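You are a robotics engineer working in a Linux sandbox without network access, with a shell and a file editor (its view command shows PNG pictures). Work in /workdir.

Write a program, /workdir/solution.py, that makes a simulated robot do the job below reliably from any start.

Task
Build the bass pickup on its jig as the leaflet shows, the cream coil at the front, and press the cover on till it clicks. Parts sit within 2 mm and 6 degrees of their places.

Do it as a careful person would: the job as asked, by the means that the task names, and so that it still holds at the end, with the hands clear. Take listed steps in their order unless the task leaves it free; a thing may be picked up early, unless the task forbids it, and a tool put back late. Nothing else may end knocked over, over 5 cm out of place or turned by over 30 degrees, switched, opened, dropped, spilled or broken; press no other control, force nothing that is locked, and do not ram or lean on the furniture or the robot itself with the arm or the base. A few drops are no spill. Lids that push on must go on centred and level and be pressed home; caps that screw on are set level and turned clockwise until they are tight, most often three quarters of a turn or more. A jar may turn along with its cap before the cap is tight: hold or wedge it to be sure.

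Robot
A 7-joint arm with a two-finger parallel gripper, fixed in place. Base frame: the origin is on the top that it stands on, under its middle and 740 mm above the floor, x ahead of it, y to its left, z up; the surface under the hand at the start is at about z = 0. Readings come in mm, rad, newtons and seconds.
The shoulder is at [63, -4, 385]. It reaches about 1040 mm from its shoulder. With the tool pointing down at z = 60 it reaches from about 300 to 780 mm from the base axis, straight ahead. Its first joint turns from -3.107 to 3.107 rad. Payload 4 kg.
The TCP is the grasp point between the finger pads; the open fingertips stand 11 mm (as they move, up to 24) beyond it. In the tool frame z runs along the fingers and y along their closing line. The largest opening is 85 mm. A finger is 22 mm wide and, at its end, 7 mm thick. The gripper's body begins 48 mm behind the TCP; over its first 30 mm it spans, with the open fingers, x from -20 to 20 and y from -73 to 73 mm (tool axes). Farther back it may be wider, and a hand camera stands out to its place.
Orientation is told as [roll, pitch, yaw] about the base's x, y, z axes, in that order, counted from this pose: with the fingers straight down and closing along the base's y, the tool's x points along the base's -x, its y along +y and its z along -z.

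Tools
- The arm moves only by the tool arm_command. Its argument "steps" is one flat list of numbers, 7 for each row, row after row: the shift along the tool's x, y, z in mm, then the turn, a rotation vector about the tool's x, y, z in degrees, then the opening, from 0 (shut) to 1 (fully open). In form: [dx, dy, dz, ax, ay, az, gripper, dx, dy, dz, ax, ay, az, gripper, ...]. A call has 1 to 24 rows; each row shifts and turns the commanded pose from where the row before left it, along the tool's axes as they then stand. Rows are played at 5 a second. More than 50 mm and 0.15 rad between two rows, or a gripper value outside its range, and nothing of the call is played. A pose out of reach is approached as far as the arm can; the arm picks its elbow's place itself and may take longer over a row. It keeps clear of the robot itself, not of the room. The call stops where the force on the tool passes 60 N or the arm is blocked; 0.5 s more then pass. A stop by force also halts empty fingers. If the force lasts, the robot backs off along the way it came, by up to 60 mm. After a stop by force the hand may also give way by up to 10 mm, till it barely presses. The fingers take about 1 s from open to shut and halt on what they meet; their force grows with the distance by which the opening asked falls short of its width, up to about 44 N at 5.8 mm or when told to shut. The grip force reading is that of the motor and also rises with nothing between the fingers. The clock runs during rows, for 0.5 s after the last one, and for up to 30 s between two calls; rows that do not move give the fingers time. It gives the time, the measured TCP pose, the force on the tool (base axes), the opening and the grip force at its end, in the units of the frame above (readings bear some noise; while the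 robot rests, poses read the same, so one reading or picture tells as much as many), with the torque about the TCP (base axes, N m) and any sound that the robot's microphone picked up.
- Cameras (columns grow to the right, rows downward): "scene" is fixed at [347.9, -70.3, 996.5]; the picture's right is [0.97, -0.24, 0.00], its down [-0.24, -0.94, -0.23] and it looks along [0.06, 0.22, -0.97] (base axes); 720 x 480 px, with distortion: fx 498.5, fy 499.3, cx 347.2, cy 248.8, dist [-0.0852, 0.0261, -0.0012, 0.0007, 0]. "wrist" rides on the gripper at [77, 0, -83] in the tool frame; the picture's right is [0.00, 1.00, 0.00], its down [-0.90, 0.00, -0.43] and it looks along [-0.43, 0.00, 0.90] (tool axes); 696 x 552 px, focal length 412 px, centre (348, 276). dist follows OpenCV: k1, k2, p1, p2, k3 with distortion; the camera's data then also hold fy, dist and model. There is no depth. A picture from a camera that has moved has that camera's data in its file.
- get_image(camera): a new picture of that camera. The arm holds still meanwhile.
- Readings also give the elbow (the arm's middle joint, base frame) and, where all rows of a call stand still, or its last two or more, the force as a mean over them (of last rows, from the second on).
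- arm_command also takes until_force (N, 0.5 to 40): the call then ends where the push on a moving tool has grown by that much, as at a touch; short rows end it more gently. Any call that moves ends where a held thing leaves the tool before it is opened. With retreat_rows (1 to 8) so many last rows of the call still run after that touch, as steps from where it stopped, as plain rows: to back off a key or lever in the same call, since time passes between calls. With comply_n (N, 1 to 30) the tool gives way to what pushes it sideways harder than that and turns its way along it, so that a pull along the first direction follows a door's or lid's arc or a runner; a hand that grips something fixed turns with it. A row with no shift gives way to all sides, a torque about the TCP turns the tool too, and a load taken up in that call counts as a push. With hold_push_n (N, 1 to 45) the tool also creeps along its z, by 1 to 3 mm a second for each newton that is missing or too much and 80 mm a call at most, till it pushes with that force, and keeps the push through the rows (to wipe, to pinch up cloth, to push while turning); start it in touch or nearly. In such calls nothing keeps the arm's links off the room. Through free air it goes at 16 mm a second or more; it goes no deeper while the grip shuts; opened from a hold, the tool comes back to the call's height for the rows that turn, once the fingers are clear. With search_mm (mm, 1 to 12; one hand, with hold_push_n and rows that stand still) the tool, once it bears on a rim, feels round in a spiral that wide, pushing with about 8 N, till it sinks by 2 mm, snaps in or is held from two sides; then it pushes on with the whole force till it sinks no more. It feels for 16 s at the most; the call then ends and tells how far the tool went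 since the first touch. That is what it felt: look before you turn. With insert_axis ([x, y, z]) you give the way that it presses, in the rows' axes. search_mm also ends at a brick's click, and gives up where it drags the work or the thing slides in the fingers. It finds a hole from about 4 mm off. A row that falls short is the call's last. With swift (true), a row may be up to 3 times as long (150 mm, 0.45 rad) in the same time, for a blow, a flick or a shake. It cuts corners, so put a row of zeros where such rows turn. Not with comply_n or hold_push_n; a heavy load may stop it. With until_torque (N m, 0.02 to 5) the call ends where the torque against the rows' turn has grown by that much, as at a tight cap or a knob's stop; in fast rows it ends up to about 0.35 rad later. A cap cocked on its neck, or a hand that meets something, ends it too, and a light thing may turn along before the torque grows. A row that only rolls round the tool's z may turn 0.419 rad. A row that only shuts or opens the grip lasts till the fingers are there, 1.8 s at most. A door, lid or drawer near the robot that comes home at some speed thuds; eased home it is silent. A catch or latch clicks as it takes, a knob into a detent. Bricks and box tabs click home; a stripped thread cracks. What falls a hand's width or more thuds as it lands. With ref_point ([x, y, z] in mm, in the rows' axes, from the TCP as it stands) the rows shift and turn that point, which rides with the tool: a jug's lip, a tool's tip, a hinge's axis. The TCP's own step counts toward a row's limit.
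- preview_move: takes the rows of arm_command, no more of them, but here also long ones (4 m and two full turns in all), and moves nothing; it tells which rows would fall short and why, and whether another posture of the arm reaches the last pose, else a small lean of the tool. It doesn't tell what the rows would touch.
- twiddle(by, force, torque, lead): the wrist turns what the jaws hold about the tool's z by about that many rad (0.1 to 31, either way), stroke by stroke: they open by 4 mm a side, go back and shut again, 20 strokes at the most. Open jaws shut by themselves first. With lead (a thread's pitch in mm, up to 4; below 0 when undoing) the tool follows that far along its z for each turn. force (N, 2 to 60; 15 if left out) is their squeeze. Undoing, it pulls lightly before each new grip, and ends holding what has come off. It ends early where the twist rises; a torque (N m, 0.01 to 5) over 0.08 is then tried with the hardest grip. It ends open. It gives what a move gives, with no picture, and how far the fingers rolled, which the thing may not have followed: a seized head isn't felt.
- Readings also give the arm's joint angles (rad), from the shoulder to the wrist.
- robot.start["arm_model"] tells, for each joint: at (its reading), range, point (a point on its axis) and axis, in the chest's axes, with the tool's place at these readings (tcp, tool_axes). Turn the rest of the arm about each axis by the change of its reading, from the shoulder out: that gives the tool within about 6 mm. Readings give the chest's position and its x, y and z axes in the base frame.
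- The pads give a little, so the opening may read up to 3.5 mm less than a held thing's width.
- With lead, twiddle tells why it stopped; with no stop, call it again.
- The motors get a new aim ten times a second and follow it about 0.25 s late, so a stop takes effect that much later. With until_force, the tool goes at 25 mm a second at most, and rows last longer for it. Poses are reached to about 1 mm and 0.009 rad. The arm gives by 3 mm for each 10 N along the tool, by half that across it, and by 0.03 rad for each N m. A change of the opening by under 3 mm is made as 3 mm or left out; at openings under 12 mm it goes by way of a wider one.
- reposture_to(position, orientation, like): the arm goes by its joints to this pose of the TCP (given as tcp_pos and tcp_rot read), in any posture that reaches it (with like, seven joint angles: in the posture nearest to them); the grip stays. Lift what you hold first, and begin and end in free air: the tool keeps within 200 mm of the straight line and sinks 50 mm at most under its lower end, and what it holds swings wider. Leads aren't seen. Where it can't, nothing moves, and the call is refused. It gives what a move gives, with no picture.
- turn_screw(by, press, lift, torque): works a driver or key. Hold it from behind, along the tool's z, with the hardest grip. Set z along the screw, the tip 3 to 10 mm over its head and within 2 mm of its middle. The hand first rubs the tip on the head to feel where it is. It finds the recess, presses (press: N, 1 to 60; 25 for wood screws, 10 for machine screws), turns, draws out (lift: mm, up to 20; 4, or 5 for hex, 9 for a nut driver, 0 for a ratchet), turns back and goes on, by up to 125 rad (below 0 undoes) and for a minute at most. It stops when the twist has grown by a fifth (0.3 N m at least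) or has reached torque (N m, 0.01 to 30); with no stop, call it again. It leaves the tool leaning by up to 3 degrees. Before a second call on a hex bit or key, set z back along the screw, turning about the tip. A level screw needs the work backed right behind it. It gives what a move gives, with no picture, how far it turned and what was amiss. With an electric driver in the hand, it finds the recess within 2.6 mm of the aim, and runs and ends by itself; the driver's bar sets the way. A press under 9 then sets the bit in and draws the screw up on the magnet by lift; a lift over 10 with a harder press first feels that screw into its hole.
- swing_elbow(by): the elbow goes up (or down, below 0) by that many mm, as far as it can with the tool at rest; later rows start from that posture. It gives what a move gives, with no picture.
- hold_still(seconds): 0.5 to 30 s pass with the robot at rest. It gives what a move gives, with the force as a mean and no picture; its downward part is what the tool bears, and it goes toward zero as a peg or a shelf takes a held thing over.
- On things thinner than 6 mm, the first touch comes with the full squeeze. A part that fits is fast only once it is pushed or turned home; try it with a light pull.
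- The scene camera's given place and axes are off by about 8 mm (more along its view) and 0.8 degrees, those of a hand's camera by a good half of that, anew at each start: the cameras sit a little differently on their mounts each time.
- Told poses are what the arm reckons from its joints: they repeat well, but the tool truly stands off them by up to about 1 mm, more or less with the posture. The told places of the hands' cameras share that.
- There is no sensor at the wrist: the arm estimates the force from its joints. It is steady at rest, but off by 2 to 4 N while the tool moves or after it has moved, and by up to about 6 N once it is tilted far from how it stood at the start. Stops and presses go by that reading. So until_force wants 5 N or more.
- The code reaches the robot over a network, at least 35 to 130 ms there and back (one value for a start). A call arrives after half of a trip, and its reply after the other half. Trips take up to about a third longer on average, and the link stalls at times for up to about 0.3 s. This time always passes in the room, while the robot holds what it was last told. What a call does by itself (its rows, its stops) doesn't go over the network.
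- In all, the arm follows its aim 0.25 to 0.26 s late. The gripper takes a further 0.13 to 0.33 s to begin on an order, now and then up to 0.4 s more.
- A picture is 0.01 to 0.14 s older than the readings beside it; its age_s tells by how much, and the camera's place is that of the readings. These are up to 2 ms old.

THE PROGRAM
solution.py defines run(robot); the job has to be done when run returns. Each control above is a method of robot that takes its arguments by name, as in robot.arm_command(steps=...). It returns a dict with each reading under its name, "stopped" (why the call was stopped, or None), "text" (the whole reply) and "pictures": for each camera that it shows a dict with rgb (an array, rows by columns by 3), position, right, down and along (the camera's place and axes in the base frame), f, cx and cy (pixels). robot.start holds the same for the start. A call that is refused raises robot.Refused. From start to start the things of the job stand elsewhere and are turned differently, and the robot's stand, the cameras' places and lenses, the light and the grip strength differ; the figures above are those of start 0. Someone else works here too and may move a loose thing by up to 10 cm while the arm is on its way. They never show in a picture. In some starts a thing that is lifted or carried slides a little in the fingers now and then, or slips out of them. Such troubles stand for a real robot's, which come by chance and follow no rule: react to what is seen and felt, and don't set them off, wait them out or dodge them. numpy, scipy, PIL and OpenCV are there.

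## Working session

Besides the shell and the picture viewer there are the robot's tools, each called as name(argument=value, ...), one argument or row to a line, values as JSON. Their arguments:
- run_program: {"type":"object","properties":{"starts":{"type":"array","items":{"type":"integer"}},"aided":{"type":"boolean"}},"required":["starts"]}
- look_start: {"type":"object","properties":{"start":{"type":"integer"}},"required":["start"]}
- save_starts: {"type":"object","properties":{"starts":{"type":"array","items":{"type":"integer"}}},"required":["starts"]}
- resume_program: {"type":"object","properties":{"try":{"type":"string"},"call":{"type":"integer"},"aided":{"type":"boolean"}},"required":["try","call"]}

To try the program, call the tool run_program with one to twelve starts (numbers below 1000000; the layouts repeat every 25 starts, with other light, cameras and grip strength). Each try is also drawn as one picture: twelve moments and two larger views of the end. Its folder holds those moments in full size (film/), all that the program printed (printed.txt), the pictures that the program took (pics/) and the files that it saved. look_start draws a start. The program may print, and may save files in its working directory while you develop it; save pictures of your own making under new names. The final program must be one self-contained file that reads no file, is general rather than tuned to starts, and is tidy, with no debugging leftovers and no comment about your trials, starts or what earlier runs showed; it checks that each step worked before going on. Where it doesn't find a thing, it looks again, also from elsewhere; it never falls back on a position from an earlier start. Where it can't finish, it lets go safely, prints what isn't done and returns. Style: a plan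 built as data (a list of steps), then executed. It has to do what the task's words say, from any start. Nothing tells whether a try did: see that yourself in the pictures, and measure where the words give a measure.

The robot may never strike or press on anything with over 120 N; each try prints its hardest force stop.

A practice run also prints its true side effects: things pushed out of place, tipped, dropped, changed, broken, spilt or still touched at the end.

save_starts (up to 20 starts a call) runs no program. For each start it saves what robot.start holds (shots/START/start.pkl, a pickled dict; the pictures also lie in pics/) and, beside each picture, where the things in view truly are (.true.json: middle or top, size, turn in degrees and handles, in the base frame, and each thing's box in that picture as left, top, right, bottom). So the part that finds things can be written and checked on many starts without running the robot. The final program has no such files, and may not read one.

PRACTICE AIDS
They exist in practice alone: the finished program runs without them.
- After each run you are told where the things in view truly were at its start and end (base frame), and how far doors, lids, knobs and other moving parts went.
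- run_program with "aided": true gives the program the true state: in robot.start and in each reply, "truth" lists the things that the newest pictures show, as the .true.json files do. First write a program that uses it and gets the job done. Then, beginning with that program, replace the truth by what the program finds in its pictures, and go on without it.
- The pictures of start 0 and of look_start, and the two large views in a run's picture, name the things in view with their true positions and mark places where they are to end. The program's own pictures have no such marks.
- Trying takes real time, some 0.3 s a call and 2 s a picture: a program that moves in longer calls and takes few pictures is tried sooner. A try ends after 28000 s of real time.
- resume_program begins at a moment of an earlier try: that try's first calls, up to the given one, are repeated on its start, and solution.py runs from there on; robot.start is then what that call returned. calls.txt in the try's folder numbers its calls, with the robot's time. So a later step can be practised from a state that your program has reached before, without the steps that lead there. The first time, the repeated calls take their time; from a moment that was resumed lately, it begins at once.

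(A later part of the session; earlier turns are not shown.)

```bash
cd /workdir && cat dev/kin.py dev/vis0.py dev/shapes.py dev/vis1.py
```

```text
# ---------------------------------------------------------------- the arm's build

AXIS = np.array([60.0, 0.0])
SHOULDER_HEIGHT, UPPER_ARM, FOREARM, HAND = 385.0, 420.8, 314.4, 309.5
WRIST_SPAN = (256.0, 727.0)
FULL_OPENING = 85.0
CAMERA = Pose((77.0, 0.0, -83.0), np.array([[0, 1, 0], [-0.9024, 0, -0.4309], [-0.4309, 0, 0.9024]]).T)


def block(hx, hy, top, foot=0.0, x=0.0, y=0.0):
    """A box as its low and high corner."""
    return (x - hx, y - hy, foot), (x + hx, y + hy, top)


def corners_of(boxes):
    return np.array([[(x, y, z) for x in box[:, 0] for y in box[:, 1] for z in box[:, 2]] for box in np.array(boxes)])


def skin_of(boxes, pitch):
    """Points on the faces of boxes, at most a pitch apart."""
    points = []
    for low, high in np.array(boxes, float):
        grid = np.stack(np.meshgrid(*(np.linspace(a, b, math.ceil(abs(b - a) / pitch) + 1) for a, b in zip(low, high))), -1)
        points.append(grid[((grid == low) | (grid == high)).any(-1)])
    return np.vstack(points)


def inside(boxes, points, margin=0.0):
    return ((points > boxes[:, :1] - margin) & (points < boxes[:, 1:] + margin)).all(2).any(0)


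def tip_reach(width):
    """How far the fingertips stand beyond the TCP at this opening."""
    return 24.0 - 57.2 + math.sqrt(57.2 ** 2 - (width / 2 - 6) ** 2)


def finger_boxes(width):
    half, tip = width / 2, tip_reach(width)
    return np.array([box for side in (1, -1) for box in (
        block(11, 3.5, tip, tip - 38, y=side * (half + 3.5)),
        block(7.5, 3.5, tip - 3, tip - 45, y=side * (half + 10.5)),
        block(20, 10, tip - 38, tip - 56, y=side * (half + 11)),
        block(20, 25, tip - 50, -75, y=side * (half + 26)))])


@functools.lru_cache(None)
def finger_skin(width, opening):
    """Points round the space that the ends of the fingers sweep as they shut from an opening to a width."""
    half, sweep, tip = width / 2, (opening - width) / 4, tip_reach(width)
    return skin_of([box for side in SIDES for box in (
        block(11, 3.5 + sweep, tip, tip - 38, y=side * (half + 3.5 + sweep)),
        block(7.5, 3, tip - 4, tip - 38, y=side * (opening / 2 + 10)))], 3.0)


@functools.lru_cache(None)
def hand_skin(opening):
    """Points round the hand behind its fingers: linkage, body, wrist and camera."""
    return skin_of([block(20, 38 + 0.41 * opening, -25, -78), block(32, 40, -52, -78), block(42, 45, -78, -HAND),
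                    block(20, 20, -66, -115, x=80), block(45, 48, -140, -185, x=40)], 16.0)


STAND_BOXES = np.array([block(101, 169, 104, 73, x=21, y=48), block(28, 28, 700, 104, x=-15, y=165),
                        block(48, 48, 400, 0, x=60)])


def azimuth(pos):
    return math.atan2(pos[1] - AXIS[1], pos[0] - AXIS[0])


def polar(pose):
    """A tool pose as azimuth, radius, height, lean (two numbers) and twist about the first joint."""
    bearing = azimuth(pose.pos)
    local = turn_z(-bearing) @ pose.rot @ DOWN
    lean = unit(np.cross(UP, local[:, 2])) * math.acos(min(1.0, local[2, 2]))
    twist = Pose(rot=turn(-lean) @ local).yaw % (2 * math.pi) - 2 * math.pi
    return np.array([bearing, np.linalg.norm(pose.pos[:2] - AXIS), pose.pos[2], lean[0], lean[1], twist])


def from_polar(bearing, radius, z, lean_x, lean_y, twist):
    return Pose((AXIS[0] + radius * math.cos(bearing), AXIS[1] + radius * math.sin(bearing), z),
                turn_z(bearing) @ turn([lean_x, lean_y, 0]) @ turn_z(twist) @ DOWN)


def posture(pose):
    """The joint angles, elbow up, for a tool pose; None where it is out of reach or near a joint's end."""
    wrist = pose((0, 0, -HAND))
    out, up = np.linalg.norm(wrist[:2] - AXIS), wrist[2] - SHOULDER_HEIGHT
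    span = math.hypot(out, up)
    if not WRIST_SPAN[0] < span < WRIST_SPAN[1] or out < 150:
        return None
    elbow = math.acos((span ** 2 - UPPER_ARM ** 2 - FOREARM ** 2) / (2 * UPPER_ARM * FOREARM))
    shoulder = math.atan2(out, up) - math.acos((UPPER_ARM ** 2 + span ** 2 - FOREARM ** 2) / (2 * UPPER_ARM * span))
    hand = turn([0, -shoulder - elbow, 0]) @ turn_z(-azimuth(wrist)) @ pose.rot
    swivel = wrap(math.atan2(hand[1, 2], hand[0, 2]), math.pi)
    hand = turn_z(-swivel) @ hand
    bend = math.atan2(hand[0, 2], hand[2, 2])
    roll = wrap(math.pi - math.atan2(hand[1, 0], hand[1, 1]))
    return np.array([azimuth(wrist), shoulder, 0.0, elbow, -swivel, bend, roll]) if abs(bend) < 1.95 else None


# ---------------------------------------------------------------- outlines

def stroke(a, b, facing=UP, pitch=2.5, least=1):
    """Edge samples along a straight line; each row is point, tangent and the side it is seen from."""
    a, b = np.array(a, float), np.array(b, float)
    n = max(least, int(np.linalg.norm(b - a) / pitch) - 1)
    s = (np.arange(n)[:, None] + 1) / (n + 1)
    return np.hstack([a + (b - a) * s, np.tile(np.r_[unit(b - a), facing], (n, 1))])


def ring(x, y, z, radius, start=0.0, sweep=2 * math.pi, side=0, pitch=2.0):
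    """Edge samples along a level arc, seen from above (side 0), from outside (side 1) or from in between."""
    n = max(10, int(abs(sweep) * radius / pitch))
    t = start + sweep * (np.arange(n) + 0.5) / n
    out = np.stack([np.cos(t), np.sin(t), 0 * t], 1)
    return np.hstack([[x, y, z] + radius * out, np.cross(UP, out), unit(side * out + (1 - side) * UP)])


def rectangle(hx, hy, z, side=0, x=0.0, y=0.0, pitch=2.5, least=1):
    corners = [(x + hx, y - hy, z), (x + hx, y + hy, z), (x - hx, y + hy, z), (x - hx, y - hy, z)]
    outward = [(1, 0, 0), (0, 1, 0), (-1, 0, 0), (0, -1, 0)]
    return np.vstack([stroke(corners[k], corners[(k + 1) % 4], np.multiply(outward[k], side) if side else UP, pitch, least)
                      for k in range(4)])


def oval(half, radius, z, side=0):
    return np.vstack([edge for s in (1, -1) for edge in (
        ring(s * half, 0, z, radius, -s * math.pi / 2, math.pi, side),
        stroke((-half, s * radius, z), (half, s * radius, z), (0, s * side, 0) if side else UP))])


class Shape:
    """Edges to look for, upright rods (x, y, radius, foot, top) and solid boxes (low and high corner)."""

    def __init__(self, edges, boxes=(), rods=()):
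        self.edges = np.vstack(edges)
        self.boxes = np.array(boxes, float).reshape(-1, 2, 3)
        self.rods = rods

    def seen_from(self, eye, every=False):
        """Points and tangents of the edges that face an eye given in the shape's own frame."""
        rows = [self.edges]
        for x, y, radius, foot, top in self.rods:
            toward = eye[:2] - (x, y)
            span = math.acos(min(1.0, radius / np.linalg.norm(toward)))
            for s in (span, -span):
                angle = math.atan2(toward[1], toward[0]) + s
                px, py = x + radius * math.cos(angle), y + radius * math.sin(angle)
                rows.append(stroke((px, py, foot), (px, py, top), np.r_[unit(toward), 0], 1.5))
        rows = np.vstack(rows)
        faces = np.sum(unit(eye - rows[:, :3]) * rows[:, 6:], 1) > 0.15
        return (rows[:, :3], rows[:, 3:6], faces) if every else (rows[faces, :3], rows[faces, 3:6])


def hidden_by(boxes, points, eye):
    """Which points lie behind one of the boxes, all given in one frame."""
    ray = eye - points
    ray = np.where(np.abs(ray) < 1e-6, 1e-6, ray)
    t = (boxes[:, :, None, :] - points) / ray
    near, far = t.min(1).max(2), t.max(1).min(2)
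    return ((near < far) & (far > 0.004) & (near < 1)).any(0)


def sample(image, uv):
    return cv2.remap(image, np.asarray(uv, np.float32), None, cv2.INTER_LINEAR)


class View:
    """A picture with its camera; `width` is the opening for a picture from the wrist."""

    def __init__(self, picture, width=None, mount=Pose()):
        self.told = Pose(picture["position"], Rotation.from_matrix(
            np.array([picture["right"], picture["down"], picture["along"]]).T).as_matrix())
        self.tool = self.told @ CAMERA.inv()
        self.camera = self.told @ mount
        self.focal = np.array([picture["f"], picture.get("fy", picture["f"])])
        self.centre = np.array([picture["cx"], picture["cy"]]) - 0.5
        self.dist = picture.get("dist")
        self.rgb = picture["rgb"]
        self.image = cv2.GaussianBlur(self.rgb.astype(np.float32), (0, 0), 0.8)
        self.noise = max(0.25, float(np.median(np.linalg.norm(self.image[::3, 2:] - self.image[::3, :-2], axis=2))) / 2)
        self.clear = np.zeros(self.rgb.shape[:2], np.uint8)
        self.clear[4:-4, 4:-4] = 1
        if width is not None:
            stand = np.minimum(STAND_BOXES, (np.inf, np.inf, 230.0))
            own = np.zeros_like(self.clear)
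            for corners in self.project(np.vstack([self.tool(corners_of(finger_boxes(width))), corners_of(stand)])):
                cv2.fillConvexPoly(own, cv2.convexHull(np.round(corners).astype(np.int32)), 1)
            self.clear[cv2.dilate(own, np.ones((7, 7), np.uint8)) > 0] = 0

    def unmasked(self):
        view = copy.copy(self)
        view.clear = np.pad(np.ones_like(self.clear[4:-4, 4:-4]), 4)
        return view

    def project(self, points):
        local = (points - self.camera.pos) @ self.camera.rot
        xy = local[..., :2] / np.maximum(local[..., 2:], 5.0)
        if self.dist is not None:
            k1, k2, p1, p2, k3 = self.dist
            x, y = np.clip(xy[..., 0], -1.3, 1.3), np.clip(xy[..., 1], -1.3, 1.3)
            r2 = x * x + y * y
            gain = 1 + r2 * (k1 + r2 * (k2 + r2 * k3))
            xy = np.stack([x * gain + 2 * p1 * x * y + p2 * (r2 + 2 * x * x),
                           y * gain + p1 * (r2 + 2 * y * y) + 2 * p2 * x * y], -1)
        return xy * self.focal + self.centre

    def rays(self, uv):
        xy = (np.asarray(uv, float) - self.centre) / self.focal
        return unit(np.concatenate([xy, np.ones_like(xy[..., :1])], -1) @ self.camera.rot.T)

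    def on_plane(self, uv, z):
        ray = self.rays(uv)
        return self.camera.pos + ray * (z - self.camera.pos[2]) / np.minimum(ray[..., 2:], -1e-3)

    def shows(self, points):
        u, v = np.round(self.project(points)).astype(int).T
        rows, columns = self.clear.shape
        return self.clear[np.clip(v, 0, rows - 1), np.clip(u, 0, columns - 1)] > 0

    def edges_near(self, points, tangents, reach):
        """For each point: the image normal, how far along it the best edge lies, and that edge's clarity (0 to 1)."""
        uv = self.project(points)
        along = unit(self.project(points + 0.2 * tangents) - uv)
        normal = along[:, ::-1] * (1, -1)
        offsets = np.arange(-math.ceil(reach) - 1.5, math.ceil(reach) + 1.6, 0.5)
        profile = sum(sample(self.image, (uv + s * along)[:, None] + offsets[:, None] * normal[:, None])
                      for s in (-1.8, 0.0, 1.8)) / 3
        slope = np.linalg.norm(profile[:, 3:] - profile[:, :-3], axis=2) / 1.5 / self.noise
        offsets = (offsets[3:] + offsets[:-3]) / 2
        before, here, after = slope[:, :-2], slope[:, 1:-1], slope[:, 2:]
        clarity = np.where((here >= before) & (here > after), here ** 2 / (here ** 2 + 9), 0)
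        best = np.argmax(clarity * here ** 0.3 * np.exp(-0.5 * (offsets[1:-1] / reach) ** 2), 1)
        k = np.arange(len(uv))
        bend = np.minimum(before[k, best] - 2 * here[k, best] + after[k, best], -1e-6)
        shift = offsets[1:-1][best] + np.clip(0.25 * (before[k, best] - after[k, best]) / bend, -0.3, 0.3)
        return normal, shift, clarity[k, best]


# ---------------------------------------------------------------- the things, in mm, each about the middle of its foot

HOLES = (-28.5, -9.5, 9.5, 28.5)
ROW = 11.65
JIG_TOP = 25.6


def slab(hx, hy, top, *more_edges):
    return Shape([rectangle(hx, hy, top, least=8), rectangle(hx, hy, 0.0, 1, least=8), *more_edges], [block(hx, hy, top)])


JIG = Shape([rectangle(79.8, 47.8, 11.4), rectangle(62.7, 18.7, JIG_TOP), rectangle(62.7, 18.7, 11.4, 1)]
            + [ring(56 * s, 0, 35.0, 1.17) for s in SIDES],
            [block(79.8, 47.8, 11.4), block(62.7, 18.7, JIG_TOP)] + [block(1.8, 1.8, 34.5, x=56 * s) for s in SIDES],
            [(56 * s, 0, 2.52, JIG_TOP, 32.5) for s in SIDES])

PLATE = Shape([rectangle(47.5, 27.3, 2.7), rectangle(47.5, 27.3, 0.0, 1), rectangle(44.0, 25.0, 5.9),
               rectangle(41.08, 5.38, 5.9), rectangle(41.08, 5.38, 2.95, -1)]
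              + [rectangle(41.08, 3.0, 5.9, y=20.9 * s) for s in SIDES]
              + [ring(56 * s, 0, 2.95, 2.72) for s in SIDES]
              + [stroke((63 * s, -8, 2.95), (63 * s, 8, 2.95), pitch=1.5) for s in SIDES]
              + [stroke((48 * s, 8.04 * t, 2.95), (63 * s, 8.04 * t, 2.95), pitch=1.5) for s, t in QUARTERS]
              + [ring(x, ROW * s, 5.9, 4.97) for x in HOLES for s in SIDES],
              [block(47.5, 27.3, 2.7), block(63, 8, 2.7), block(43.8, 24.8, 2.9)]
              + [block(43.8, 6.2, 5.7, y=ROW * s) for s in SIDES]
              + [block(1.3, 1.3, 19, x=39.5 * s, y=ROW * t) for s, t in QUARTERS],
              [(39.5 * s, ROW * t, 1.29, 6.0, 16.0) for s, t in QUARTERS])

COIL = Shape([oval(32.55, 11.3, 11.0)] + [ring(x, 0, 11.0, 4.8) for x in HOLES]
             + [ring(39.5 * s, 0, 11.0, 1.53) for s in SIDES],
             [block(35, 11.2, 10.9), block(40, 8.3, 10.9), block(43.2, 3.7, 10.9)])

COVER = Shape([rectangle(46.7, 27.3, 23.0), rectangle(42.5, 21.9, 23.0), rectangle(46.7, 27.3, 0.0, 1)],
              [block(46.6, 2.6, 22.9, y=24.6 * s) for s in SIDES] + [block(2.0, 27.2, 22.9, x=44.6 * s) for s in SIDES])

POLE = Shape([ring(0, 0, 23.0, 3.9, pitch=1.0), ring(0, 0, 22.15, 4.75, side=0.5), ring(0, 0, 0.85, 4.75, side=1, pitch=1.2)],
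             [block(4.3, 1.8, 22.1), block(1.8, 4.3, 22.1), block(3.3, 3.3, 22.1), block(2.7, 2.7, 22.9)],
             [(0, 0, 4.75, 0.8, 22.2)])
LYING_POLE = Shape([rectangle(11.5, 4.75, 4.75, pitch=1.5)], [block(11.4, 4.6, 9.4)])

BAR = slab(40.5, 4.95, 10.0)
SPACER = slab(40.4, 2.42, 10.0)
FLAT_SPACER = slab(40.4, 4.95, 4.9)
SLOTTED_BLOCK = slab(52, 46, 12.0, rectangle(41, 5.5, 12.0))
POLE_BLOCK = slab(64, 34, 16.0)
PLATE_BLOCK = slab(50, 18, 16.0)
TRAY = slab(62.5, 52.5, 22.0)
LEAFLET_FOOT = Shape([stroke((-190, 0, 1), (190, 0, 1))])


# ---------------------------------------------------------------- searching pictures

LEVEL = 3.0


class Chart:
    """A level grid of cells about a frame, on which a set of pictures is laid out."""

    def __init__(self, views, frame, half_x, half_y, cell):
        self.frame, self.cell = frame, cell
        x, y = np.meshgrid(np.arange(-half_x, half_x, cell), np.arange(-half_y, half_y, cell))
        self.ground = frame(np.dstack([x, y, 0 * x]))
        self.size = x.shape
        self.padded = [cv2.getOptimalDFTSize(n + int(90 / cell)) for n in self.size]
        self.views = views
        self.spectra = {}

    def blend(self, z, layer_of):
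        """The mean, over the pictures as they would lie at height z, of a layer made from each; steep views count most."""
        total, weights = 0.0, np.full(self.size, 1e-3, np.float32)
        points = (self.ground + (0, 0, z)).astype(np.float32)
        for view in self.views:
            uv = view.project(points).astype(np.float32)
            seen = cv2.erode(cv2.remap(view.clear, uv, None, cv2.INTER_NEAREST), None) > 0
            if seen.any():
                weight = seen * np.clip(unit(view.camera.pos - points)[..., 2] - 0.35, 0, 1) ** 2
                total = total + weight * layer_of(view, sample(view.image, uv), seen)
                weights += weight
        return total / weights

    @staticmethod
    def edge_layer(view, image, seen):
        """Edges as complex numbers of twice their direction, near 1 in size where they are clear."""
        gx, gy = cv2.Sobel(image, -1, 1, 0), cv2.Sobel(image, -1, 0, 1)
        xx, yy, xy = (np.einsum("ijk,ijk->ij", a, b) for a, b in ((gx, gx), (gy, gy), (gx, gy)))
        return (yy - xx - 2j * xy) / (xx + yy + 12 * np.median((xx + yy)[seen]) + 1)

    def spectrum(self, level):
        if level not in self.spectra:
            field = np.zeros(self.size) + self.blend(level * LEVEL, self.edge_layer)
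            self.spectra[level] = fft.fft2(field.astype(np.complex64), self.padded)
        return self.spectra[level]

    def search(self, shape, heights=(0.0,), yaws=45, keep=1, apart=10.0):
        """Scores and level poses, with the foot at one of the heights, at which the shape's top edges are best seen."""
        edges = shape.edges[shape.edges[:, 8] > 0.5]
        levels = np.round(edges[:, 2] / LEVEL).astype(int)
        best, best_yaw, best_z = np.zeros((3,) + self.size)
        for yaw in np.arange(yaws) * math.pi / yaws:
            place = (edges[:, 0] + 1j * edges[:, 1]) * np.exp(1j * yaw) / self.cell
            cells = np.round([place.imag, place.real]).astype(int)
            doubled = ((edges[:, 3] + 1j * edges[:, 4]) * np.exp(1j * yaw)) ** 2 / len(edges)
            patterns = {}
            for level in set(levels):
                pattern = np.zeros(self.padded, np.complex64)
                np.add.at(pattern, tuple(cells[:, levels == level]), doubled[levels == level])
                patterns[level] = fft.fft2(pattern).conj()
            for z in heights:
                product = sum(self.spectrum(level + round(z / LEVEL)) * pattern for level, pattern in patterns.items())
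                score = fft.ifft2(product).real[:self.size[0], :self.size[1]]
                better = score > best
                best[better], best_yaw[better], best_z[better] = score[better], yaw, z
        peaks = np.argwhere((best == ndimage.maximum_filter(best, int(2 * apart / self.cell) | 1)) & (best > 0.05))
        return [(best[cell], flat(*self.ground[cell][:2], best_z[cell], self.frame.yaw + best_yaw[cell]))
                for cell in sorted(map(tuple, peaks), key=lambda cell: -best[cell])[:keep]]
```

```bash
cd /workdir && cat dev/fit.py dev/find.py dev/lib.py dev/rs.py dev/x1.py dev/tr.sh dev/mk.sh; nproc; ls runs
```

```text
def in_sight(view, points, things):
    seen = view.shows(points)
    for thing in things:
        into = thing.pose.inv()
        if np.linalg.norm(into(points[0])) < 220:
            seen &= ~hidden_by(thing.shape.boxes, into(points), into(view.camera.pos))
    return seen


def match(view, shape, pose, others, reach):
    """Compares the edges of a shape with a picture.

    Gives, for each edge point in sight, how its place in the picture changes with the shape's pose (6 columns)
    and with the camera's (6 more), how far off it is in pixels, and how clear the edge is.
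    """
    eye = pose.inv()(view.camera.pos)
    local, tangents = shape.seen_from(eye)
    points = pose(local)
    seen = ~hidden_by(shape.boxes, local, eye) & in_sight(view, points, others) if len(local) else np.zeros(0, bool)
    if not seen.any():
        return np.zeros((0, 12)), np.zeros(0), np.zeros(0)
    normal, miss, clarity = view.edges_near(points[seen], tangents[seen] @ pose.rot.T, reach)
    ahead = view.camera.inv()(points[seen])
    gain = np.c_[normal, -np.sum(normal * ahead[:, :2], 1) / ahead[:, 2]] * view.focal[0] / ahead[:, 2:]
    own = gain @ view.camera.rot.T @ pose.rot
    return np.c_[own, np.cross(local[seen], own), -gain, -np.cross(ahead, gain)], miss, clarity


def solve(matches, reach, slack, strayed):
    """The step that best explains the matches, with outliers played down, and how well they then agree (0 to 1)."""
    slopes, miss, clarity = map(np.concatenate, zip(*matches))
    slopes, stiffness = slopes[:, :len(slack)], 1 / np.square(slack)
    step = np.zeros(len(slack))
    for scale in np.geomspace(reach, 0.3 * reach, 5):
        weight = clarity / (1 + ((miss - slopes @ step) / scale) ** 2) ** 2 / scale ** 2 / 4
        step = np.linalg.solve(slopes.T * weight @ slopes + np.diag(stiffness),
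                               slopes.T @ (weight * miss) - stiffness * strayed)
    return step, np.sum(clarity * np.exp(-((miss - slopes @ step) / 0.9) ** 2)) / (len(miss) + 5)


def stepped(pose, step):
    return pose @ Pose(step[:3], turn(step[3:6]))


ON_TABLE = np.array([20, 20, 0.6, 0.002, 0.002, 0.3])
LEVEL_REST = np.array([20, 20, 2.0, 0.002, 0.002, 0.3])
ANYHOW = np.array([20, 20, 10, 0.3, 0.3, 0.3])


def fit(shape, pose, views, slack=ON_TABLE, others=(), reaches=(7, 4, 2.5, 1.5)):
    """Moves a pose till the shape's edges lie on those in the pictures; slack limits each of its six freedoms."""
    strayed, score = np.zeros(6), 0.0
    for reach in reaches:
        step, score = solve([match(view, shape, pose, others, reach) for view in views], reach, slack, strayed)
        pose, strayed = stepped(pose, step), strayed + step
    return pose, score


def best_fit(shape, guesses, *args, doubt=0.0):
    """The best of the fits from several guesses; doubt marks each down for every mm that it lies off the first guess."""
    ends = corners_of(shape.boxes[:1])[0]

    def merit(result):
        return result[1] - doubt * np.linalg.norm(result[0](ends) - guesses[0](ends), axis=1).mean()
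    return max((fit(shape, guess, *args) for guess in guesses), key=merit)


def along(pose):
    """Guesses along a shape's length, since one end edge is easily taken for another."""
    return [pose @ flat(shift, 0) for shift in (0, 2.5, -2.5, 5, -5, 8, -8)]


def calibrate(jig, views):
    """Finds the jig's pose together with the way the wrist camera sits on its mount."""
    slack = np.array([30, 30, 1.0, 0.002, 0.002, 0.2, 6, 6, 6, 0.012, 0.012, 0.012])
    mount, strayed = Pose(), np.zeros(12)
    for reach in (20, 14, 9, 6, 4, 2.5, 1.5, 1.5):
        step, score = solve([match(view, JIG, jig, (), reach) for view in views], reach, slack, strayed)
        jig, mount, strayed = stepped(jig, step), stepped(mount, step[6:]), strayed + step
        for view in views:
            view.camera = view.told @ mount
    return jig, mount, score


# ---------------------------------------------------------------- telling things apart

class Kind:
    """One way a thing may lie: its shape, its tint against the table's, and the heights at which to seek it."""

    def __init__(self, name, shape, tint, count=1, heights=(0,), least=0.5, part=None):
        self.name, self.shape, self.tint, self.count, self.heights, self.least = name, shape, tint, count, heights, least
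        self.part = part or name


class Thing:
    def __init__(self, kind, pose, score=1.0):
        self.kind, self.shape, self.pose, self.score = kind, kind.shape, pose, score
        self.failed_grasps = []


WOOD, MAPLE, STEEL, BRASS = (0.25, 0.37, 0.25), (0.16, 0.29, 0.55), (0.06, 0.08, np.nan), (0.24, 0.68, np.nan)
ANY_REST = (0, 9, 12, 15)
KINDS = {kind.name: kind for kind in (
    Kind("base plate", PLATE, BRASS, least=0.35),
    Kind("cover", COVER, STEEL),
    Kind("cream coil", COIL, (0.10, 0.22, 0.5), heights=ANY_REST, least=0.35),
    Kind("black coil", COIL, (0.07, 0.05, -0.65), heights=ANY_REST, least=0.35),
    Kind("slotted block", SLOTTED_BLOCK, WOOD, least=0.4),
    Kind("pole block", POLE_BLOCK, WOOD, least=0.4),
    Kind("plate block", PLATE_BLOCK, WOOD, least=0.35),
    Kind("tray", TRAY, (0.87, 0.09, -0.2), least=0.2),
    Kind("bar", BAR, (0.04, 0.02, -0.45), heights=ANY_REST, least=0.4),
    Kind("spacer", SPACER, MAPLE, count=2, heights=ANY_REST),
    Kind("pole piece", POLE, STEEL, count=8, heights=ANY_REST, least=0.38),
    Kind("lying pole piece", LYING_POLE, (0.06, 0.08, 0.6), count=8, heights=ANY_REST, least=0.4, part="pole piece"),
    Kind("flat spacer", FLAT_SPACER, MAPLE, count=2, heights=ANY_REST, least=0.6, part="spacer"))}


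def tint_of(rgb):
    """Colour as the logarithms of red over green, green over blue, and brightness."""
    logs = np.log(rgb + 6)
    return np.stack([logs[..., 0] - logs[..., 1], logs[..., 1] - logs[..., 2], logs.mean(-1)], -1)


def table_tint(view, hue):
    """The table's tint in this picture: the hue is the camera's own, the brightness changes with the exposure."""
    tints = tint_of(view.image[::6, ::6][view.clear[::6, ::6] > 0])
    off = np.linalg.norm(tints[:, :2] - hue, axis=1)
    return np.r_[hue, np.median(tints[off <= max(0.035, np.quantile(off, 0.03)), 2])]


def top_points(shape):
    """Points spread over the top faces of a shape."""
    shares = np.array([(x, y, 1) for x in np.linspace(0.1, 0.9, 7) for y in (0.25, 0.5, 0.75)])
    return np.vstack([low + shares * (high - low) for low, high in shape.boxes])


def nearest_views(views, pose, count=4):
    showing = [view for view in views if view.shows(pose.pos[None])[0]]
    return sorted(showing, key=lambda view: np.linalg.norm(view.camera.pos - pose.pos))[:count]


def tint_fits(thing, views, hue, others):
    points = thing.pose(top_points(thing.shape))
    tints = [tint_of(sample(view.image, view.project(points[seen])[None]))[0] - table_tint(view, hue)
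             for view in views for seen in [in_sight(view, points, others)] if seen.any()]
    return bool(tints) and np.nansum(((np.median(np.vstack(tints), 0) - thing.kind.tint) / (0.1, 0.15, 0.5)) ** 2) < 1


def overlaps(thing, other):
    points = other.pose.inv()(thing.pose(top_points(thing.shape) * (1, 1, 0.7)))
    return inside(other.shape.boxes, points, 1.5).mean() > 0.2


def seek_plate(kind, chart, hue, others):
    """The plate may lean on something: fits it to the brass-coloured patch from a range of tilts."""
    def brass(view, image, seen):
        return tint_of(image)[..., 1] - hue[1] > 0.5
    patches = ndimage.label(ndimage.gaussian_filter(chart.blend(10.0, brass) + np.zeros(chart.size), 2) > 0.4)[0]
    sizes = np.bincount(patches.ravel())[1:] * chart.cell ** 2
    for label in np.flatnonzero((sizes > 2000) & (sizes < 12000)):
        points = chart.ground[patches == label + 1, :2]
        x, y = np.linalg.eigh(np.cov(points.T))[1][:, 1]
        middle = flat(*points.mean(0), 0, math.atan2(y, x))
        views = nearest_views(chart.views, middle)
        tilts = [(0, 0), (14, 0), (-14, 0), (0, 22), (0, -22)] + [(12 * s, 16 * t) for s, t in QUARTERS]
        guesses = [middle @ Pose((0, 0, 12 if any(tilt) else 4), turn(np.radians([tilt[1], tilt[0], 0]))) for tilt in tilts]
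        if views:
            pose, score = best_fit(PLATE, guesses, views, ANYHOW, others, (14, 10, 7, 5, 4, 2.5, 1.5))
            shifted = [pose @ flat(dx, dy) for dx, dy in ((0, 0), (7, 0), (-7, 0), (15, 0), (-15, 0), (0, 4), (0, -4))]
            yield Thing(kind, *best_fit(PLATE, shifted, views, ANYHOW, others))


def seek_level(kind, chart, others, plausible, heights=None):
    for score, guess in chart.search(kind.shape, heights or kind.heights, 1 if kind.shape is POLE else 45, 120, 6.0):
        if score > 0.6 * kind.least and plausible(Thing(kind, guess)):
            views = nearest_views(chart.views, guess)
            pose, agreement = fit(kind.shape, guess, views, LEVEL_REST, others, (4, 2.5, 1.5))
            if agreement > 0.7 * kind.least and kind.shape in (BAR, SPACER, FLAT_SPACER):
                pose, agreement = best_fit(kind.shape, along(pose), views, LEVEL_REST, others, (2.5, 1.5))
            yield Thing(kind, pose, (score + agreement) / 2)


def find_things(chart, hue, known, wanted):
    """The things that a chart's pictures show besides the known ones, at places that are wanted."""
    things = list(known)

    def plausible(thing):
        return wanted(thing.pose.pos) and not any(overlaps(thing, other) for other in things) \
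            and tint_fits(thing, nearest_views(chart.views, thing.pose), hue, things)

    def missing(kind):
        return sum(thing.kind.part == kind.part for thing in things) < kind.count

    for part in dict.fromkeys(kind.part for kind in KINDS.values()):
        seen = [thing for kind in KINDS.values() if kind.part == part and missing(kind)
                for thing in (seek_plate(kind, chart, hue, things) if kind.shape is PLATE
                              else seek_level(kind, chart, things, plausible))]
        for thing in sorted(seen, key=lambda thing: thing.kind.least - thing.score):
            if missing(thing.kind) and thing.score > thing.kind.least and plausible(thing):
                things.append(thing)
    return things[len(known):]


IN_HAND = np.array([2.0, 0.25, 1.2, 0.004, 0.05, 0.004])


def find_in_hand(thing, view, width):
    """Where a picture shows the held thing, in the tool's frame, and how well."""
    fingers = Thing(Kind("fingers", Shape([np.zeros((0, 9))], finger_boxes(width - 1.2)), None), view.tool)
    pose, score = best_fit(thing.shape, along(view.tool @ thing.pose), [view.unmasked()], IN_HAND, [fingers], doubt=0.018)
    return view.tool.inv() @ pose, score


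def find_again(thing, view, hue, others):
    """The thing as a close picture shows it at or near the place where it was, or None."""
    def plausible(seen):
        return np.linalg.norm(seen.pose.pos - thing.pose.pos) < 12 and tint_fits(seen, [view], hue, others)

    seen = [Thing(thing.kind, *fit(thing.shape, thing.pose, [view], ANYHOW if thing.shape is PLATE else LEVEL_REST, others))]
    if thing.shape is not PLATE:
        chart = Chart([view], flat(*thing.pose.pos[:2]), 66, 66, 0.8)
        seen = list(seek_level(thing.kind, chart, others, plausible, (thing.pose.pos[2],)))
    trace('again', thing.kind.name, [(round(s.score, 2), pp(s.pose), plausible(s)) for s in sorted(seen, key=lambda s: -s.score)[:2]])  #dbg
    return max((one for one in seen if one.score > thing.kind.least and plausible(one)), key=lambda one: one.score, default=None)
import pickle,sys,time,json,glob,os
MODS=open('/workdir/dev/ORDER').read().split()
exec(compile(''.join(open(f'/workdir/dev/{n}.py').read() for n in MODS),'/workdir/tmp/all.py','exec'))
open('/workdir/tmp/all.py','w').write(''.join(open(f'/workdir/dev/{n}.py').read() for n in MODS))
np.set_printoptions(precision=2,suppress=True,linewidth=170)
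def trace(*a): print(*a)
def overlay(view,items,zoom=2,pad=25,gamma=1,full=False):
    pts=[];
    for sh,pose in items:
        p,t=sh.seen_from(pose.inv()(view.camera.pos)); p=pose(p); pts.append(view.project(p[view.shows(p)]))
    uv=np.vstack(pts) if pts else np.zeros((0,2))
    if full or not len(uv): lo=np.array([0,0]); hi=np.array([696,552])
    else: lo=np.maximum(uv.min(0)-pad,0).astype(int); hi=(uv.max(0)+pad).astype(int)
    im=cv2.resize(view.rgb[lo[1]:hi[1],lo[0]:hi[0],::-1],None,fx=zoom,fy=zoom,interpolation=cv2.INTER_CUBIC)
    im=(255*(im/255.)**gamma).astype(np.uint8)
    for u in (uv-lo+.5)*zoom-.5: cv2.circle(im,tuple(np.round(u*16).astype(int)),14 if zoom>1.5 else 8,(255,0,255),-1,cv2.LINE_AA,4)
    return im
def sheet(ims,cols,out='/workdir/tmp/a.png'):
    h=max(i.shape[0] for i in ims);w=max(i.shape[1] for i in ims)
    ims=[cv2.copyMakeBorder(i,0,h-i.shape[0],0,w-i.shape[1],0) for i in ims]
    while len(ims)%cols: ims.append(np.zeros_like(ims[0]))
    cv2.imwrite(out,np.vstack([np.hstack(ims[i:i+cols]) for i in range(0,len(ims),cols)]))
def pp(p): return '(%.2f %.2f %.2f | %.2f %.2f %.2f)'%(*p.pos,*np.degrees(Rotation.from_matrix(p.rot).as_euler('xyz')))
def load(run): return [(View(l['pic'],l['reply']['gripper_width']) if l['cam']=='wrist' else View(l['pic'])) for l in pickle.load(open(f'/workdir/runs/{run}/log.pkl','rb'))]
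def survey(run):
    L=pickle.load(open(f'/workdir/runs/{run}/log.pkl','rb'))
    V=[View(l['pic'],l['reply']['gripper_width']) for l in L]
    high=[v for v,l in zip(V,L) if l['tag']=='high']; jv=[v for v,l in zip(V,L) if l['tag']=='jig']
    k=int(run.split('start')[1])%25
    s=pickle.load(open(f'/workdir/shots/{k}/start.pkl','rb'))
    sc,jig=Chart([View(s['pictures']['scene'])],flat(200,0),700,850,2.5).search(JIG)[0]
    if jig.inv()([*AXIS,0])[1]>0: jig=jig@flat(0,0,0,math.pi)
    sc,p=Chart(high,jig,120,120,1.5).search(JIG,yaws=60)[0]
    jig=flat(*p.pos[:2],0,jig.yaw+wrap(p.yaw-jig.yaw,math.pi))
    jig,mount,sc=calibrate(jig,[v for v in V if v.shows(jig.pos[None])[0]])
    for v in V: v.camera=v.told@mount
    T=[]
    for l in L:
        for t in l['truth'] or []:
            if not any(t['name']==u['name'] and np.linalg.norm(np.subtract(t['centre'],u['centre']))<3 for u in T): T.append(t)
    return jig,V,L,T

def views(run):
    run=glob.glob(f'/workdir/runs/{run}*')[0]
    L=pickle.load(open(run+'/log.pkl','rb'))
    return [View(l['pic'],l['reply']['gripper_width'],Pose(*L[-1]['mount'])) for l in L],L


def restore(robot, path):
    s = pickle.load(open(path, 'rb'))
    robot = Spy(robot)
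    b = Builder(robot)
    P = lambda p: None if p is None else Pose(*p)
    T = lambda ts: [Thing(KINDS.get(n) or Kind("jig", JIG, WOOD), P(p)) for n, p in ts]
    b.bench.jig, b.bench.leaflet, b.bench.hue = P(s['jig']), P(s['leaflet']), s['hue']
    b.arm.mount, b.arm.aim, b.arm.opening = P(s['mount']), P(s['aim']), s['opening']
    b.bench.loose, b.bench.built = T(s['loose']), T(s['built'])
    b.held = (T(s['held']) or [None])[0]
    g = s['grasp']
    b.grasp = g and Grasp(P(g[0]), P(g[1]), KINDS[g[2]], *g[3:])
    robot.n = int(path.split('_')[-1][:-4])
    return b, s['step'], P(s['tool'])


def run(robot):
    import glob
    b, k, tool = restore(robot, max(glob.glob('/workdir/runs/017_start0/state_*.pkl'), key=lambda p: int(p.split('_')[-1][:-4])))
    step, arm = PLAN[k], b.arm
    seat, tool = b.aim_at(step)
    keys = set(arm.reply)
    b.lower(step, seat, tool, 1.5)
    for k in range(10):
        arm.move([arm.aim.raised(-2)] * 2)
        trace('  push', arm.pose.pos - tool.pos, arm.force, {k: v for k, v in arm.reply.items() if k not in keys})
    trace(arm.reply['text'])
    b.let_go(4.5)
    b.is_seated(step, KINDS['cover'], b.look_at_work(True))
    pickle.dump(LOG, open('log.pkl', 'wb'))
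#!/bin/bash
# tr.sh RUN [grep -v pattern]
f=$(ls -d /workdir/runs/$1* | head -1)/trace.txt
grep -v "  pic\|ckpt\|stock${2:+\\|$2}" $f | sed 's/; the commanded pose.*one//; s/np.float64//g; s/np.True_//g; s/  */ /g; s/-0\.00/0/g; s/0\.00/0/g' | cut -c1-${W:-170}
#!/bin/bash
cd /workdir/dev; for n in $(cat ORDER) "$@"; do cat $n.py; done > ../solution.py; python -m py_compile ../solution.py && wc -l ../solution.py
2
002_start1
004_start0
005_start25
006_start0
007_start0
008_start9
009_start0
009_start14
010_start1
010_start19
010_start2
010_start21
010_start9
011_start7
012_start7
013_start7
014_start7
015_start7
016_start7
017_start0
017_start2
017_start7
018_start0
```

```bash
cd /workdir && W=220 dev/tr.sh 018 | head -40; for r in 017_start7 017_start2; do dev/tr.sh $r | tail -22; done
```

```text
 held (0.05 0.04 -0.09 | 0.07 -0.11 -0.02) 0.75
 base [0.32 0.21 0.04] (0.28 0.45 0.05 | 0 0.01 0.16) 0.54
 peck (0, 0) [-0.87 -0.22 2.17] [-2.5 -1.1 0.7]
 push [-0.87 0.08 1.07] [-2.7 -1.8 4.1] {}
 push [-0.87 0.08 0.97] [-3.3 -2.3 8.4] {}
 push [-0.87 0.18 0.97] [-3.7 -2.9 13.5] {}
 push [-0.77 0.18 0.87] [-4.2 -3.6 18.2] {}
 push [-1.27 -0.32 -0.03] [-6.3 -4.5 20.6] {'heard': 'snap'}
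 push [-1.27 -0.32 -0.03] [-7.3 -4. 25.5] {}
 push [-1.27 -0.32 -0.23] [-7.8 -4.3 30.1] {}
 push [-1.07 -0.22 -1.43] [-5.5 -5. 31.1] {}
 push [-0.67 0.08 -3.73] [-4.8 -5.3 31.5] {}
 push [-0.17 -0.02 -5.33] [-5.5 -4.9 31.8] {}
time: 459.4
tcp_pos: [323.6, 230.3, 51.5]
tcp_rot: [0.0, 05, -3.142]
force: [-5.5, -4.9, 31.8]
torque: [-0.23, 0.07, 0.12]
gripper_width: 54.4
grasp_force: 43.0
joint angles: [0.766, 0.819, 0.068, 2.194, -0.342, 0.134, -0.382]
elbow: [285.0, 208.9, 672.0]
joints allow a turn about the tool's z of: [3.665, -5.061]
chest position: [-0.0, -0.2, 384.7]
chest axes: [[1.0, 0.0, 003], [0.0, 1.0, 002], [003, 002, 1.0]]
 base [ 0.08 -0.12 0.03] (0.20 -0.13 0.06 | -0.01 0 0.10) 0.49
 seated (0.26 0.18 0.49 | -0.12 0.10 -0.10) 0.80 [0.3 0.26 0.53]
 held (-0.79 0.06 0.14 | -0.05 0.20 0) 0.83
 base [-0.17 -0.05 -0.07] (0.04 0.06 -0.09 | -0.01 0 0.05) 0.33
 peck (0, 0) [ 0.42 -0.31 10.53] [-0.5 1.5 2.4]
 base [-0.17 -0.14 0.21] (0.34 -0.04 0.17 | -0.01 -0.01 0.04) 0.47
 seated (-0.05 0.07 -0.23 | -0.03 -0.20 0) 0.61 [0.05 0.07 0.25]
DONE pole piece into hole 4 of the black coil 487.0 call 259
again cover [((0.84), '(512.42 309.48 0.01 | 0.01 0.04 10.24)', )]
take cover tool (512.44 309.48 26.89 | -0.01 -0.04 -169.76) held (0 0 26.89 | 180 0 0) 54.6 67 True
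 shut (0.08 -0.27 0.11 | 0.12 -0.32 0.05) 54.2 38.1
 held (-1.39 0.02 -0.29 | -0.06 0.23 -0.03) 0.86
 base [ 0.15 -0.22 -0.09] (0.26 0.05 -0.09 | 0 0.02 0.08) 0.56
 peck (0, 0) [-0.69 -0.08 1.61] [-2.5 1. 2.4]
 push [-0.69 -0.08 1.41] [-4.2 0.2 6.7]
 push [-0.69 -0.08 1.41] [-4.7 -0.3 9.7]
 push [-0.69 -0.08 1.31] [-5.3 -0.8 14.5]
 push [-0.69 0.02 1.21] [-5.6 -1.4 19.4]
 push [-0.99 -0.38 0.11] [-6.6 -2.1 22.3]
 push [-0.99 -0.38 0.11] [-6.6 -2.1 27. ]
 push [-0.69 -0.18 -1.89] [-6.3 -3. 27.5]
 base [ 0.03 -0.26 -0.32] (0.17 -0.12 -0.32 | -0.01 0.01 0.06) 0.75
 seated (0.32 0.26 0.55 | -0.08 0.11 -0.09) 0.89 [0.36 0.33 0.6 ]
DONE cover on till it clicks 518.2 call 279
 held (0.25 0 0.24 | -0.01 -0.17 0) 0.75
 base [0.1 0.12 0.02] (0.10 0.14 0 | 0 -0.01 -0.01) 0.63
 peck (0, 0) [-0.35 0.21 10.6 ] [-3.3 -1.3 0.4]
 base [ 0.06 0.3 -0.12] (-0.13 0.23 -0.14 | -0.01 -0.02 -0.12) 0.44
 seated (0.02 0.05 0.02 | -0.02 0.39 0) 0.54 [0.02 0.05 0.05]
DONE pole piece into hole 4 of the black coil 545.9 call 285
again cover [((0.84), '(222.42 -746.93 -0.38 | 0 0 109.62)', )]
take cover tool (222.16 -746.19 27.84 | 0 8.00 109.62) held (-3.15 0 28.06 | 180 -8.00 0) 54.6 67 True
 shut (-0.04 -0.06 0.36 | -0.28 0.03 -0.01) 54.5 31.4
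 held (-1.17 0.01 -0.19 | -0.07 0 0.04) 0.82
 base [-0.03 -0.32 0.19] (0.35 0.29 0.23 | 0 0.02 -0.04) 0.65
 peck (0, 0) [-0.02 0.74 1.08] [-3.1 2.8 0.9]
 push [0.08 0.74 1.08] [-3.8 3.7 3. ]
 push [0.08 0.74 0.98] [-4.4 5.1 6.8]
 push [0.08 0.74 0.88] [-4.9 6.5 10.5]
 push [0.18 0.74 0.88] [-5.4 7.9 14.3]
 push [0.18 0.74 0.78] [-5.9 9.2 17.9]
 push [0.08 0.54 0.18] [-6.2 10.3 20.8]
 push [-0.22 0.94 -0.62] [-6.4 11.2 23.9]
 base [-0.23 -0.11 0.1 ] (0.39 -0.23 0.12 | 0.01 0 0.06) 0.59
 seated (0.06 0.02 0.16 | 0.04 -0.03 -0.08) 0.76 [0.09 0.08 0.21]
DONE cover on till it clicks 579.3 call 305
```

```bash
cd /workdir && for r in 017_start7 017_start0 017_start2; do dev/tr.sh $r | sed -n '/take base plate/,/DONE base/p'; done; grep -h peck runs/017_start*/trace.txt | sed 's/  */ /g' | cut -c1-70 | sed -n 1,200p | awk '{printf "%s | ", $0} NR%2==0{print ""}' | tail -32
```

```text
take base plate tool (481.86 100.60 19.93 | 0.18 -0.29 -144.89) held (0 0 20.07 | 180 0 180) 54.7 67 True
 shut (-0.50 -1.08 0.27 | -0.07 -0.11 0.10) 55.0 38.4
 held (1.54 -0.02 -0.23 | -0.03 -0.02 -0.13) 0.70
 base [ 0.06 -0. -0.1 ] (0.06 0 -0.10 | 0 0.01 -0.03) 0.81
 peck (0, 0) [-0.84 -0.28 5.95] [-3.2 1. -2.6]
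 peck (0.7, 0) [-1.14 -0.28 0.05] [-3.8 1.1 2.2]
 base [ 0.03 -0.12 -0.21] (0.04 -0.13 -0.22 | -0.02 -0.01 0.10) 0.89
 seated (0.40 0.29 0.49 | -0.03 0.04 -0.21) 0.81 [0.51 0.47 0.53]
DONE base plate onto the jig's pins 106.7 call 54
take base plate tool (605.92 164.53 32.24 | 8.14 5.52 153.24) held (-3.70 0 18.84 | 180 16.00 180) 54.7 67 True
 shut (-0.08 0.48 0.52 | -0.19 0.01 0.08) 55.2 42.5
 held (0.88 0.09 -1.37 | -0.19 -0.46 -0.52) 0.65
 base [-0.14 -0.01 0.03] (-0.14 -0.01 0.02 | 0.01 0.01 -0.02) 0.87
 peck (0, 0) [-0.65 -0.07 5.62] [-2.3 1.5 -1.6]
 peck (0.7, 0) [-0.65 0.03 6.72] [-1.8 0.1 -0.5]
 peck (-0.7, 0) [-0.75 -0.07 0.22] [-0.6 1.3 2. ]
 base [-0.12 0.02 -0.19] (-0.12 0.01 -0.20 | -0.02 0.03 -0.01) 0.86
 seated (0.36 -0.11 0.39 | -0.01 0.13 -0.16) 0.71 [0.44 0.24 0.5 ]
DONE base plate onto the jig's pins 109.3 call 56
take base plate tool (11.82 -688.50 24.74 | -1.53 -7.99 31.19) held (0 0 16.87 | 180 0 0) 54.7 67 True
 shut (0.13 -0.04 0.05 | -0.04 -0.08 0.21) 54.8 31.2
 held (-0.71 -0.02 -0.81 | -0.01 -0.12 -0.05) 0.62
 base [ 0.26 -0.56 -0.02] (0.57 0.25 -0.02 | 0 -0.01 0) 0.67
 peck (0, 0) [-0.14 -1.14 8.59] [-1.8 0.8 -0.6]
 peck (0.7, 0) [ 0.46 -0.94 8.69] [-2.6 0.6 0.9]
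 peck (-0.7, 0) [-0.04 0.36 7.99] [-2.2 0.9 0.2]
 peck (0, 0.6) [0.36 1.36 6.69] [-3.1 0.1 -0.5]
 peck (0, -0.6) [-0.64 1.46 6.39] [-1.8 1.4 -0.8]
 peck (1.4, 0) [ 0.06 -1.94 8.69] [-2.3 0.5 -0.4]
 peck (-1.4, 0) [-0.24 1.46 -0.41] [-3.3 0.6 0.7]
 base [-0.03 -0.03 0.06] (0.03 -0.03 0.06 | 0.01 -0.01 -0.01) 0.82
 seated (0.37 0.04 0.09 | 0.04 -0.37 0.09) 0.69 [0.42 0.11 0.42]
DONE base plate onto the jig's pins 123.8 call 65
 peck (0, 0) [-0.65 -0.07 5.62] [-2.3 1.5 -1.6] |  peck (0.7, 0) [-0.65 0.03 6.72] [-1.8 0.1 -0.5] | 
 peck (-0.7, 0) [-0.75 -0.07 0.22] [-0.6 1.3 2. ] |  peck (0, 0) [-0.86 0.3 0.31] [-0.8 0.2 1.8] | 
 peck (0, 0) [ 0.43 -0.02 5.44] [1. 0.5 4.6] |  peck (0.7, 0) [1.43 0.08 5.54] [0. 0.1 1.7] | 
 peck (-0.7, 0) [-0.57 0.08 4.04] [-0.7 0.9 1.3] |  peck (0, 0) [ 0.1 -0.22 10.67] [-3.3 0.9 2.5] | 
 peck (0, 0) [0.23 0.8 9.92] [-1.5 0.1 0.2] |  peck (0, 0) [-0.17 0.09 10.85] [0. 0.2 0.6] | 
 peck (0, 0) [-0.03 -0.15 10.54] [-0.6 0.1 -0.2] |  peck (0, 0) [-0.01 0.07 10.69] [-1.4 0. 0.3] | 
 peck (0, 0) [-0.17 -0.07 10.63] [-1.1 0. 0.5] |  peck (0, 0) [-0.08 0.2 9.72] [-2.9 0.4 1.2] | 
 peck (0, 0) [ 0.5 0.48 11.17] [0.9 0.3 0.6] |  peck (0, 0) [-0.61 -0.23 2.22] [-2.6 0.5 1. ] | 
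 peck (0, 0) [-0.14 -1.14 8.59] [-1.8 0.8 -0.6] |  peck (0.7, 0) [ 0.46 -0.94 8.69] [-2.6 0.6 0.9] | 
 peck (-0.7, 0) [-0.04 0.36 7.99] [-2.2 0.9 0.2] |  peck (0, 0.6) [0.36 1.36 6.69] [-3.1 0.1 -0.5] | 
 peck (0, -0.6) [-0.64 1.46 6.39] [-1.8 1.4 -0.8] |  peck (1.4, 0) [ 0.06 -1.94 8.69] [-2.3 0.5 -0.4] | 
 peck (-1.4, 0) [-0.24 1.46 -0.41] [-3.3 0.6 0.7] |  peck (0, 0) [-0.55 0.75 0.03] [-0.6 0.5 0.8] | 
 peck (0, 0) [0.52 0.28 4.22] [-2.5 0.9 3. ] |  peck (0, 0) [ 0.22 0.19 10.34] [-2.8 0.1 0.9] | 
 peck (0, 0) [-0.3 0.25 10.31] [-3.8 1. 1.2] |  peck (0, 0) [ 0.25 0.33 10.59] [-2.3 0.8 1.5] | 
 peck (0, 0) [ 0.57 -0.18 10.23] [-2.2 0.1 2.2] |  peck (0, 0) [-0.05 -0.46 10.75] [-2.3 1.9 1.3] | 
 peck (0, 0) [-0.31 0.09 10.12] [-2.4 -0.4 1.3] |  peck (0, 0) [-0.5 0.4 10.36] [-2.6 0.2 -0.1] | 
 peck (0, 0) [-0.35 0.21 10.6 ] [-3.3 -1.3 0.4] |  peck (0, 0) [-0.02 0.74 1.08] [-3.1 2.8 0.9] | 
 peck (0, 0) [-0.84 -0.28 5.95] [-3.2 1. -2.6] |  peck (0.7, 0) [-1.14 -0.28 0.05] [-3.8 1.1 2.2] | 
 peck (0, 0) [-0.06 -0.01 0.27] [-0.2 1.5 1.5] |  peck (0, 0) [0.02 0.05 4.5 ] [-0.3 2.5 2.6] | 
 peck (0, 0) [ 0.32 -0.29 19.87] [-1.1 0. -0.2] |  peck (0.7, 0) [ 0.22 0.11 20.07] [-1.9 0.8 0. ] | 
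 peck (-0.7, 0) [-0.48 0.21 10.17] [-0.8 1.8 0. ] |  peck (0, 0) [-0.29 -0.06 19.46] [-1.5 1.1 -0.7] | 
 peck (0.7, 0) [ 0.01 0.14 19.46] [-1.7 1.9 0.6] |  peck (-0.7, 0) [-0.59 -0.46 10.36] [-0.8 1.8 1.2] | 
 peck (0, 0) [-0.57 -0.24 19.4 ] [-0.2 1.7 1.3] |  peck (0.7, 0) [ 0.13 -0.04 20.1 ] [-0.7 1.6 -1.1] | 
 peck (-0.7, 0) [-0.87 -0.14 9.9 ] [ 0. 2.6 -0.9] |  peck (0, 0) [-0.51 -0.29 9.94] [-0.3 0.4 0.7] | 
 peck (0, 0) [-0.79 0.07 18.64] [-0.5 1.6 0.9] |  peck (0.7, 0) [-0.69 0.57 18.94] [-2.6 0.4 0.5] | 
 peck (-0.7, 0) [-0.89 -0.63 10.54] [0. 0.8 2.2] |  peck (0, 0) [-0.5 0.38 19.36] [-1.6 2.6 1.3] | 
 peck (0.7, 0) [-0.1 0.68 19.56] [-2.5 2.2 0.3] |  peck (-0.7, 0) [-0.6 -0.72 10.16] [-0.1 1.8 1.3] | 
 peck (0, 0) [-0.52 0.26 18.96] [-0.9 1.5 1.7] |  peck (0.7, 0) [-0.32 0.56 19.46] [0.3 1. 2. ] | 
 peck (-0.7, 0) [-0.62 -0.34 10.56] [-1.6 2. 2.2] |  peck (0, 0) [ 0.42 -0.31 10.53] [-0.5 1.5 2.4] | 
 peck (0, 0) [-0.69 -0.08 1.61] [-2.5 1. 2.4] | 
```

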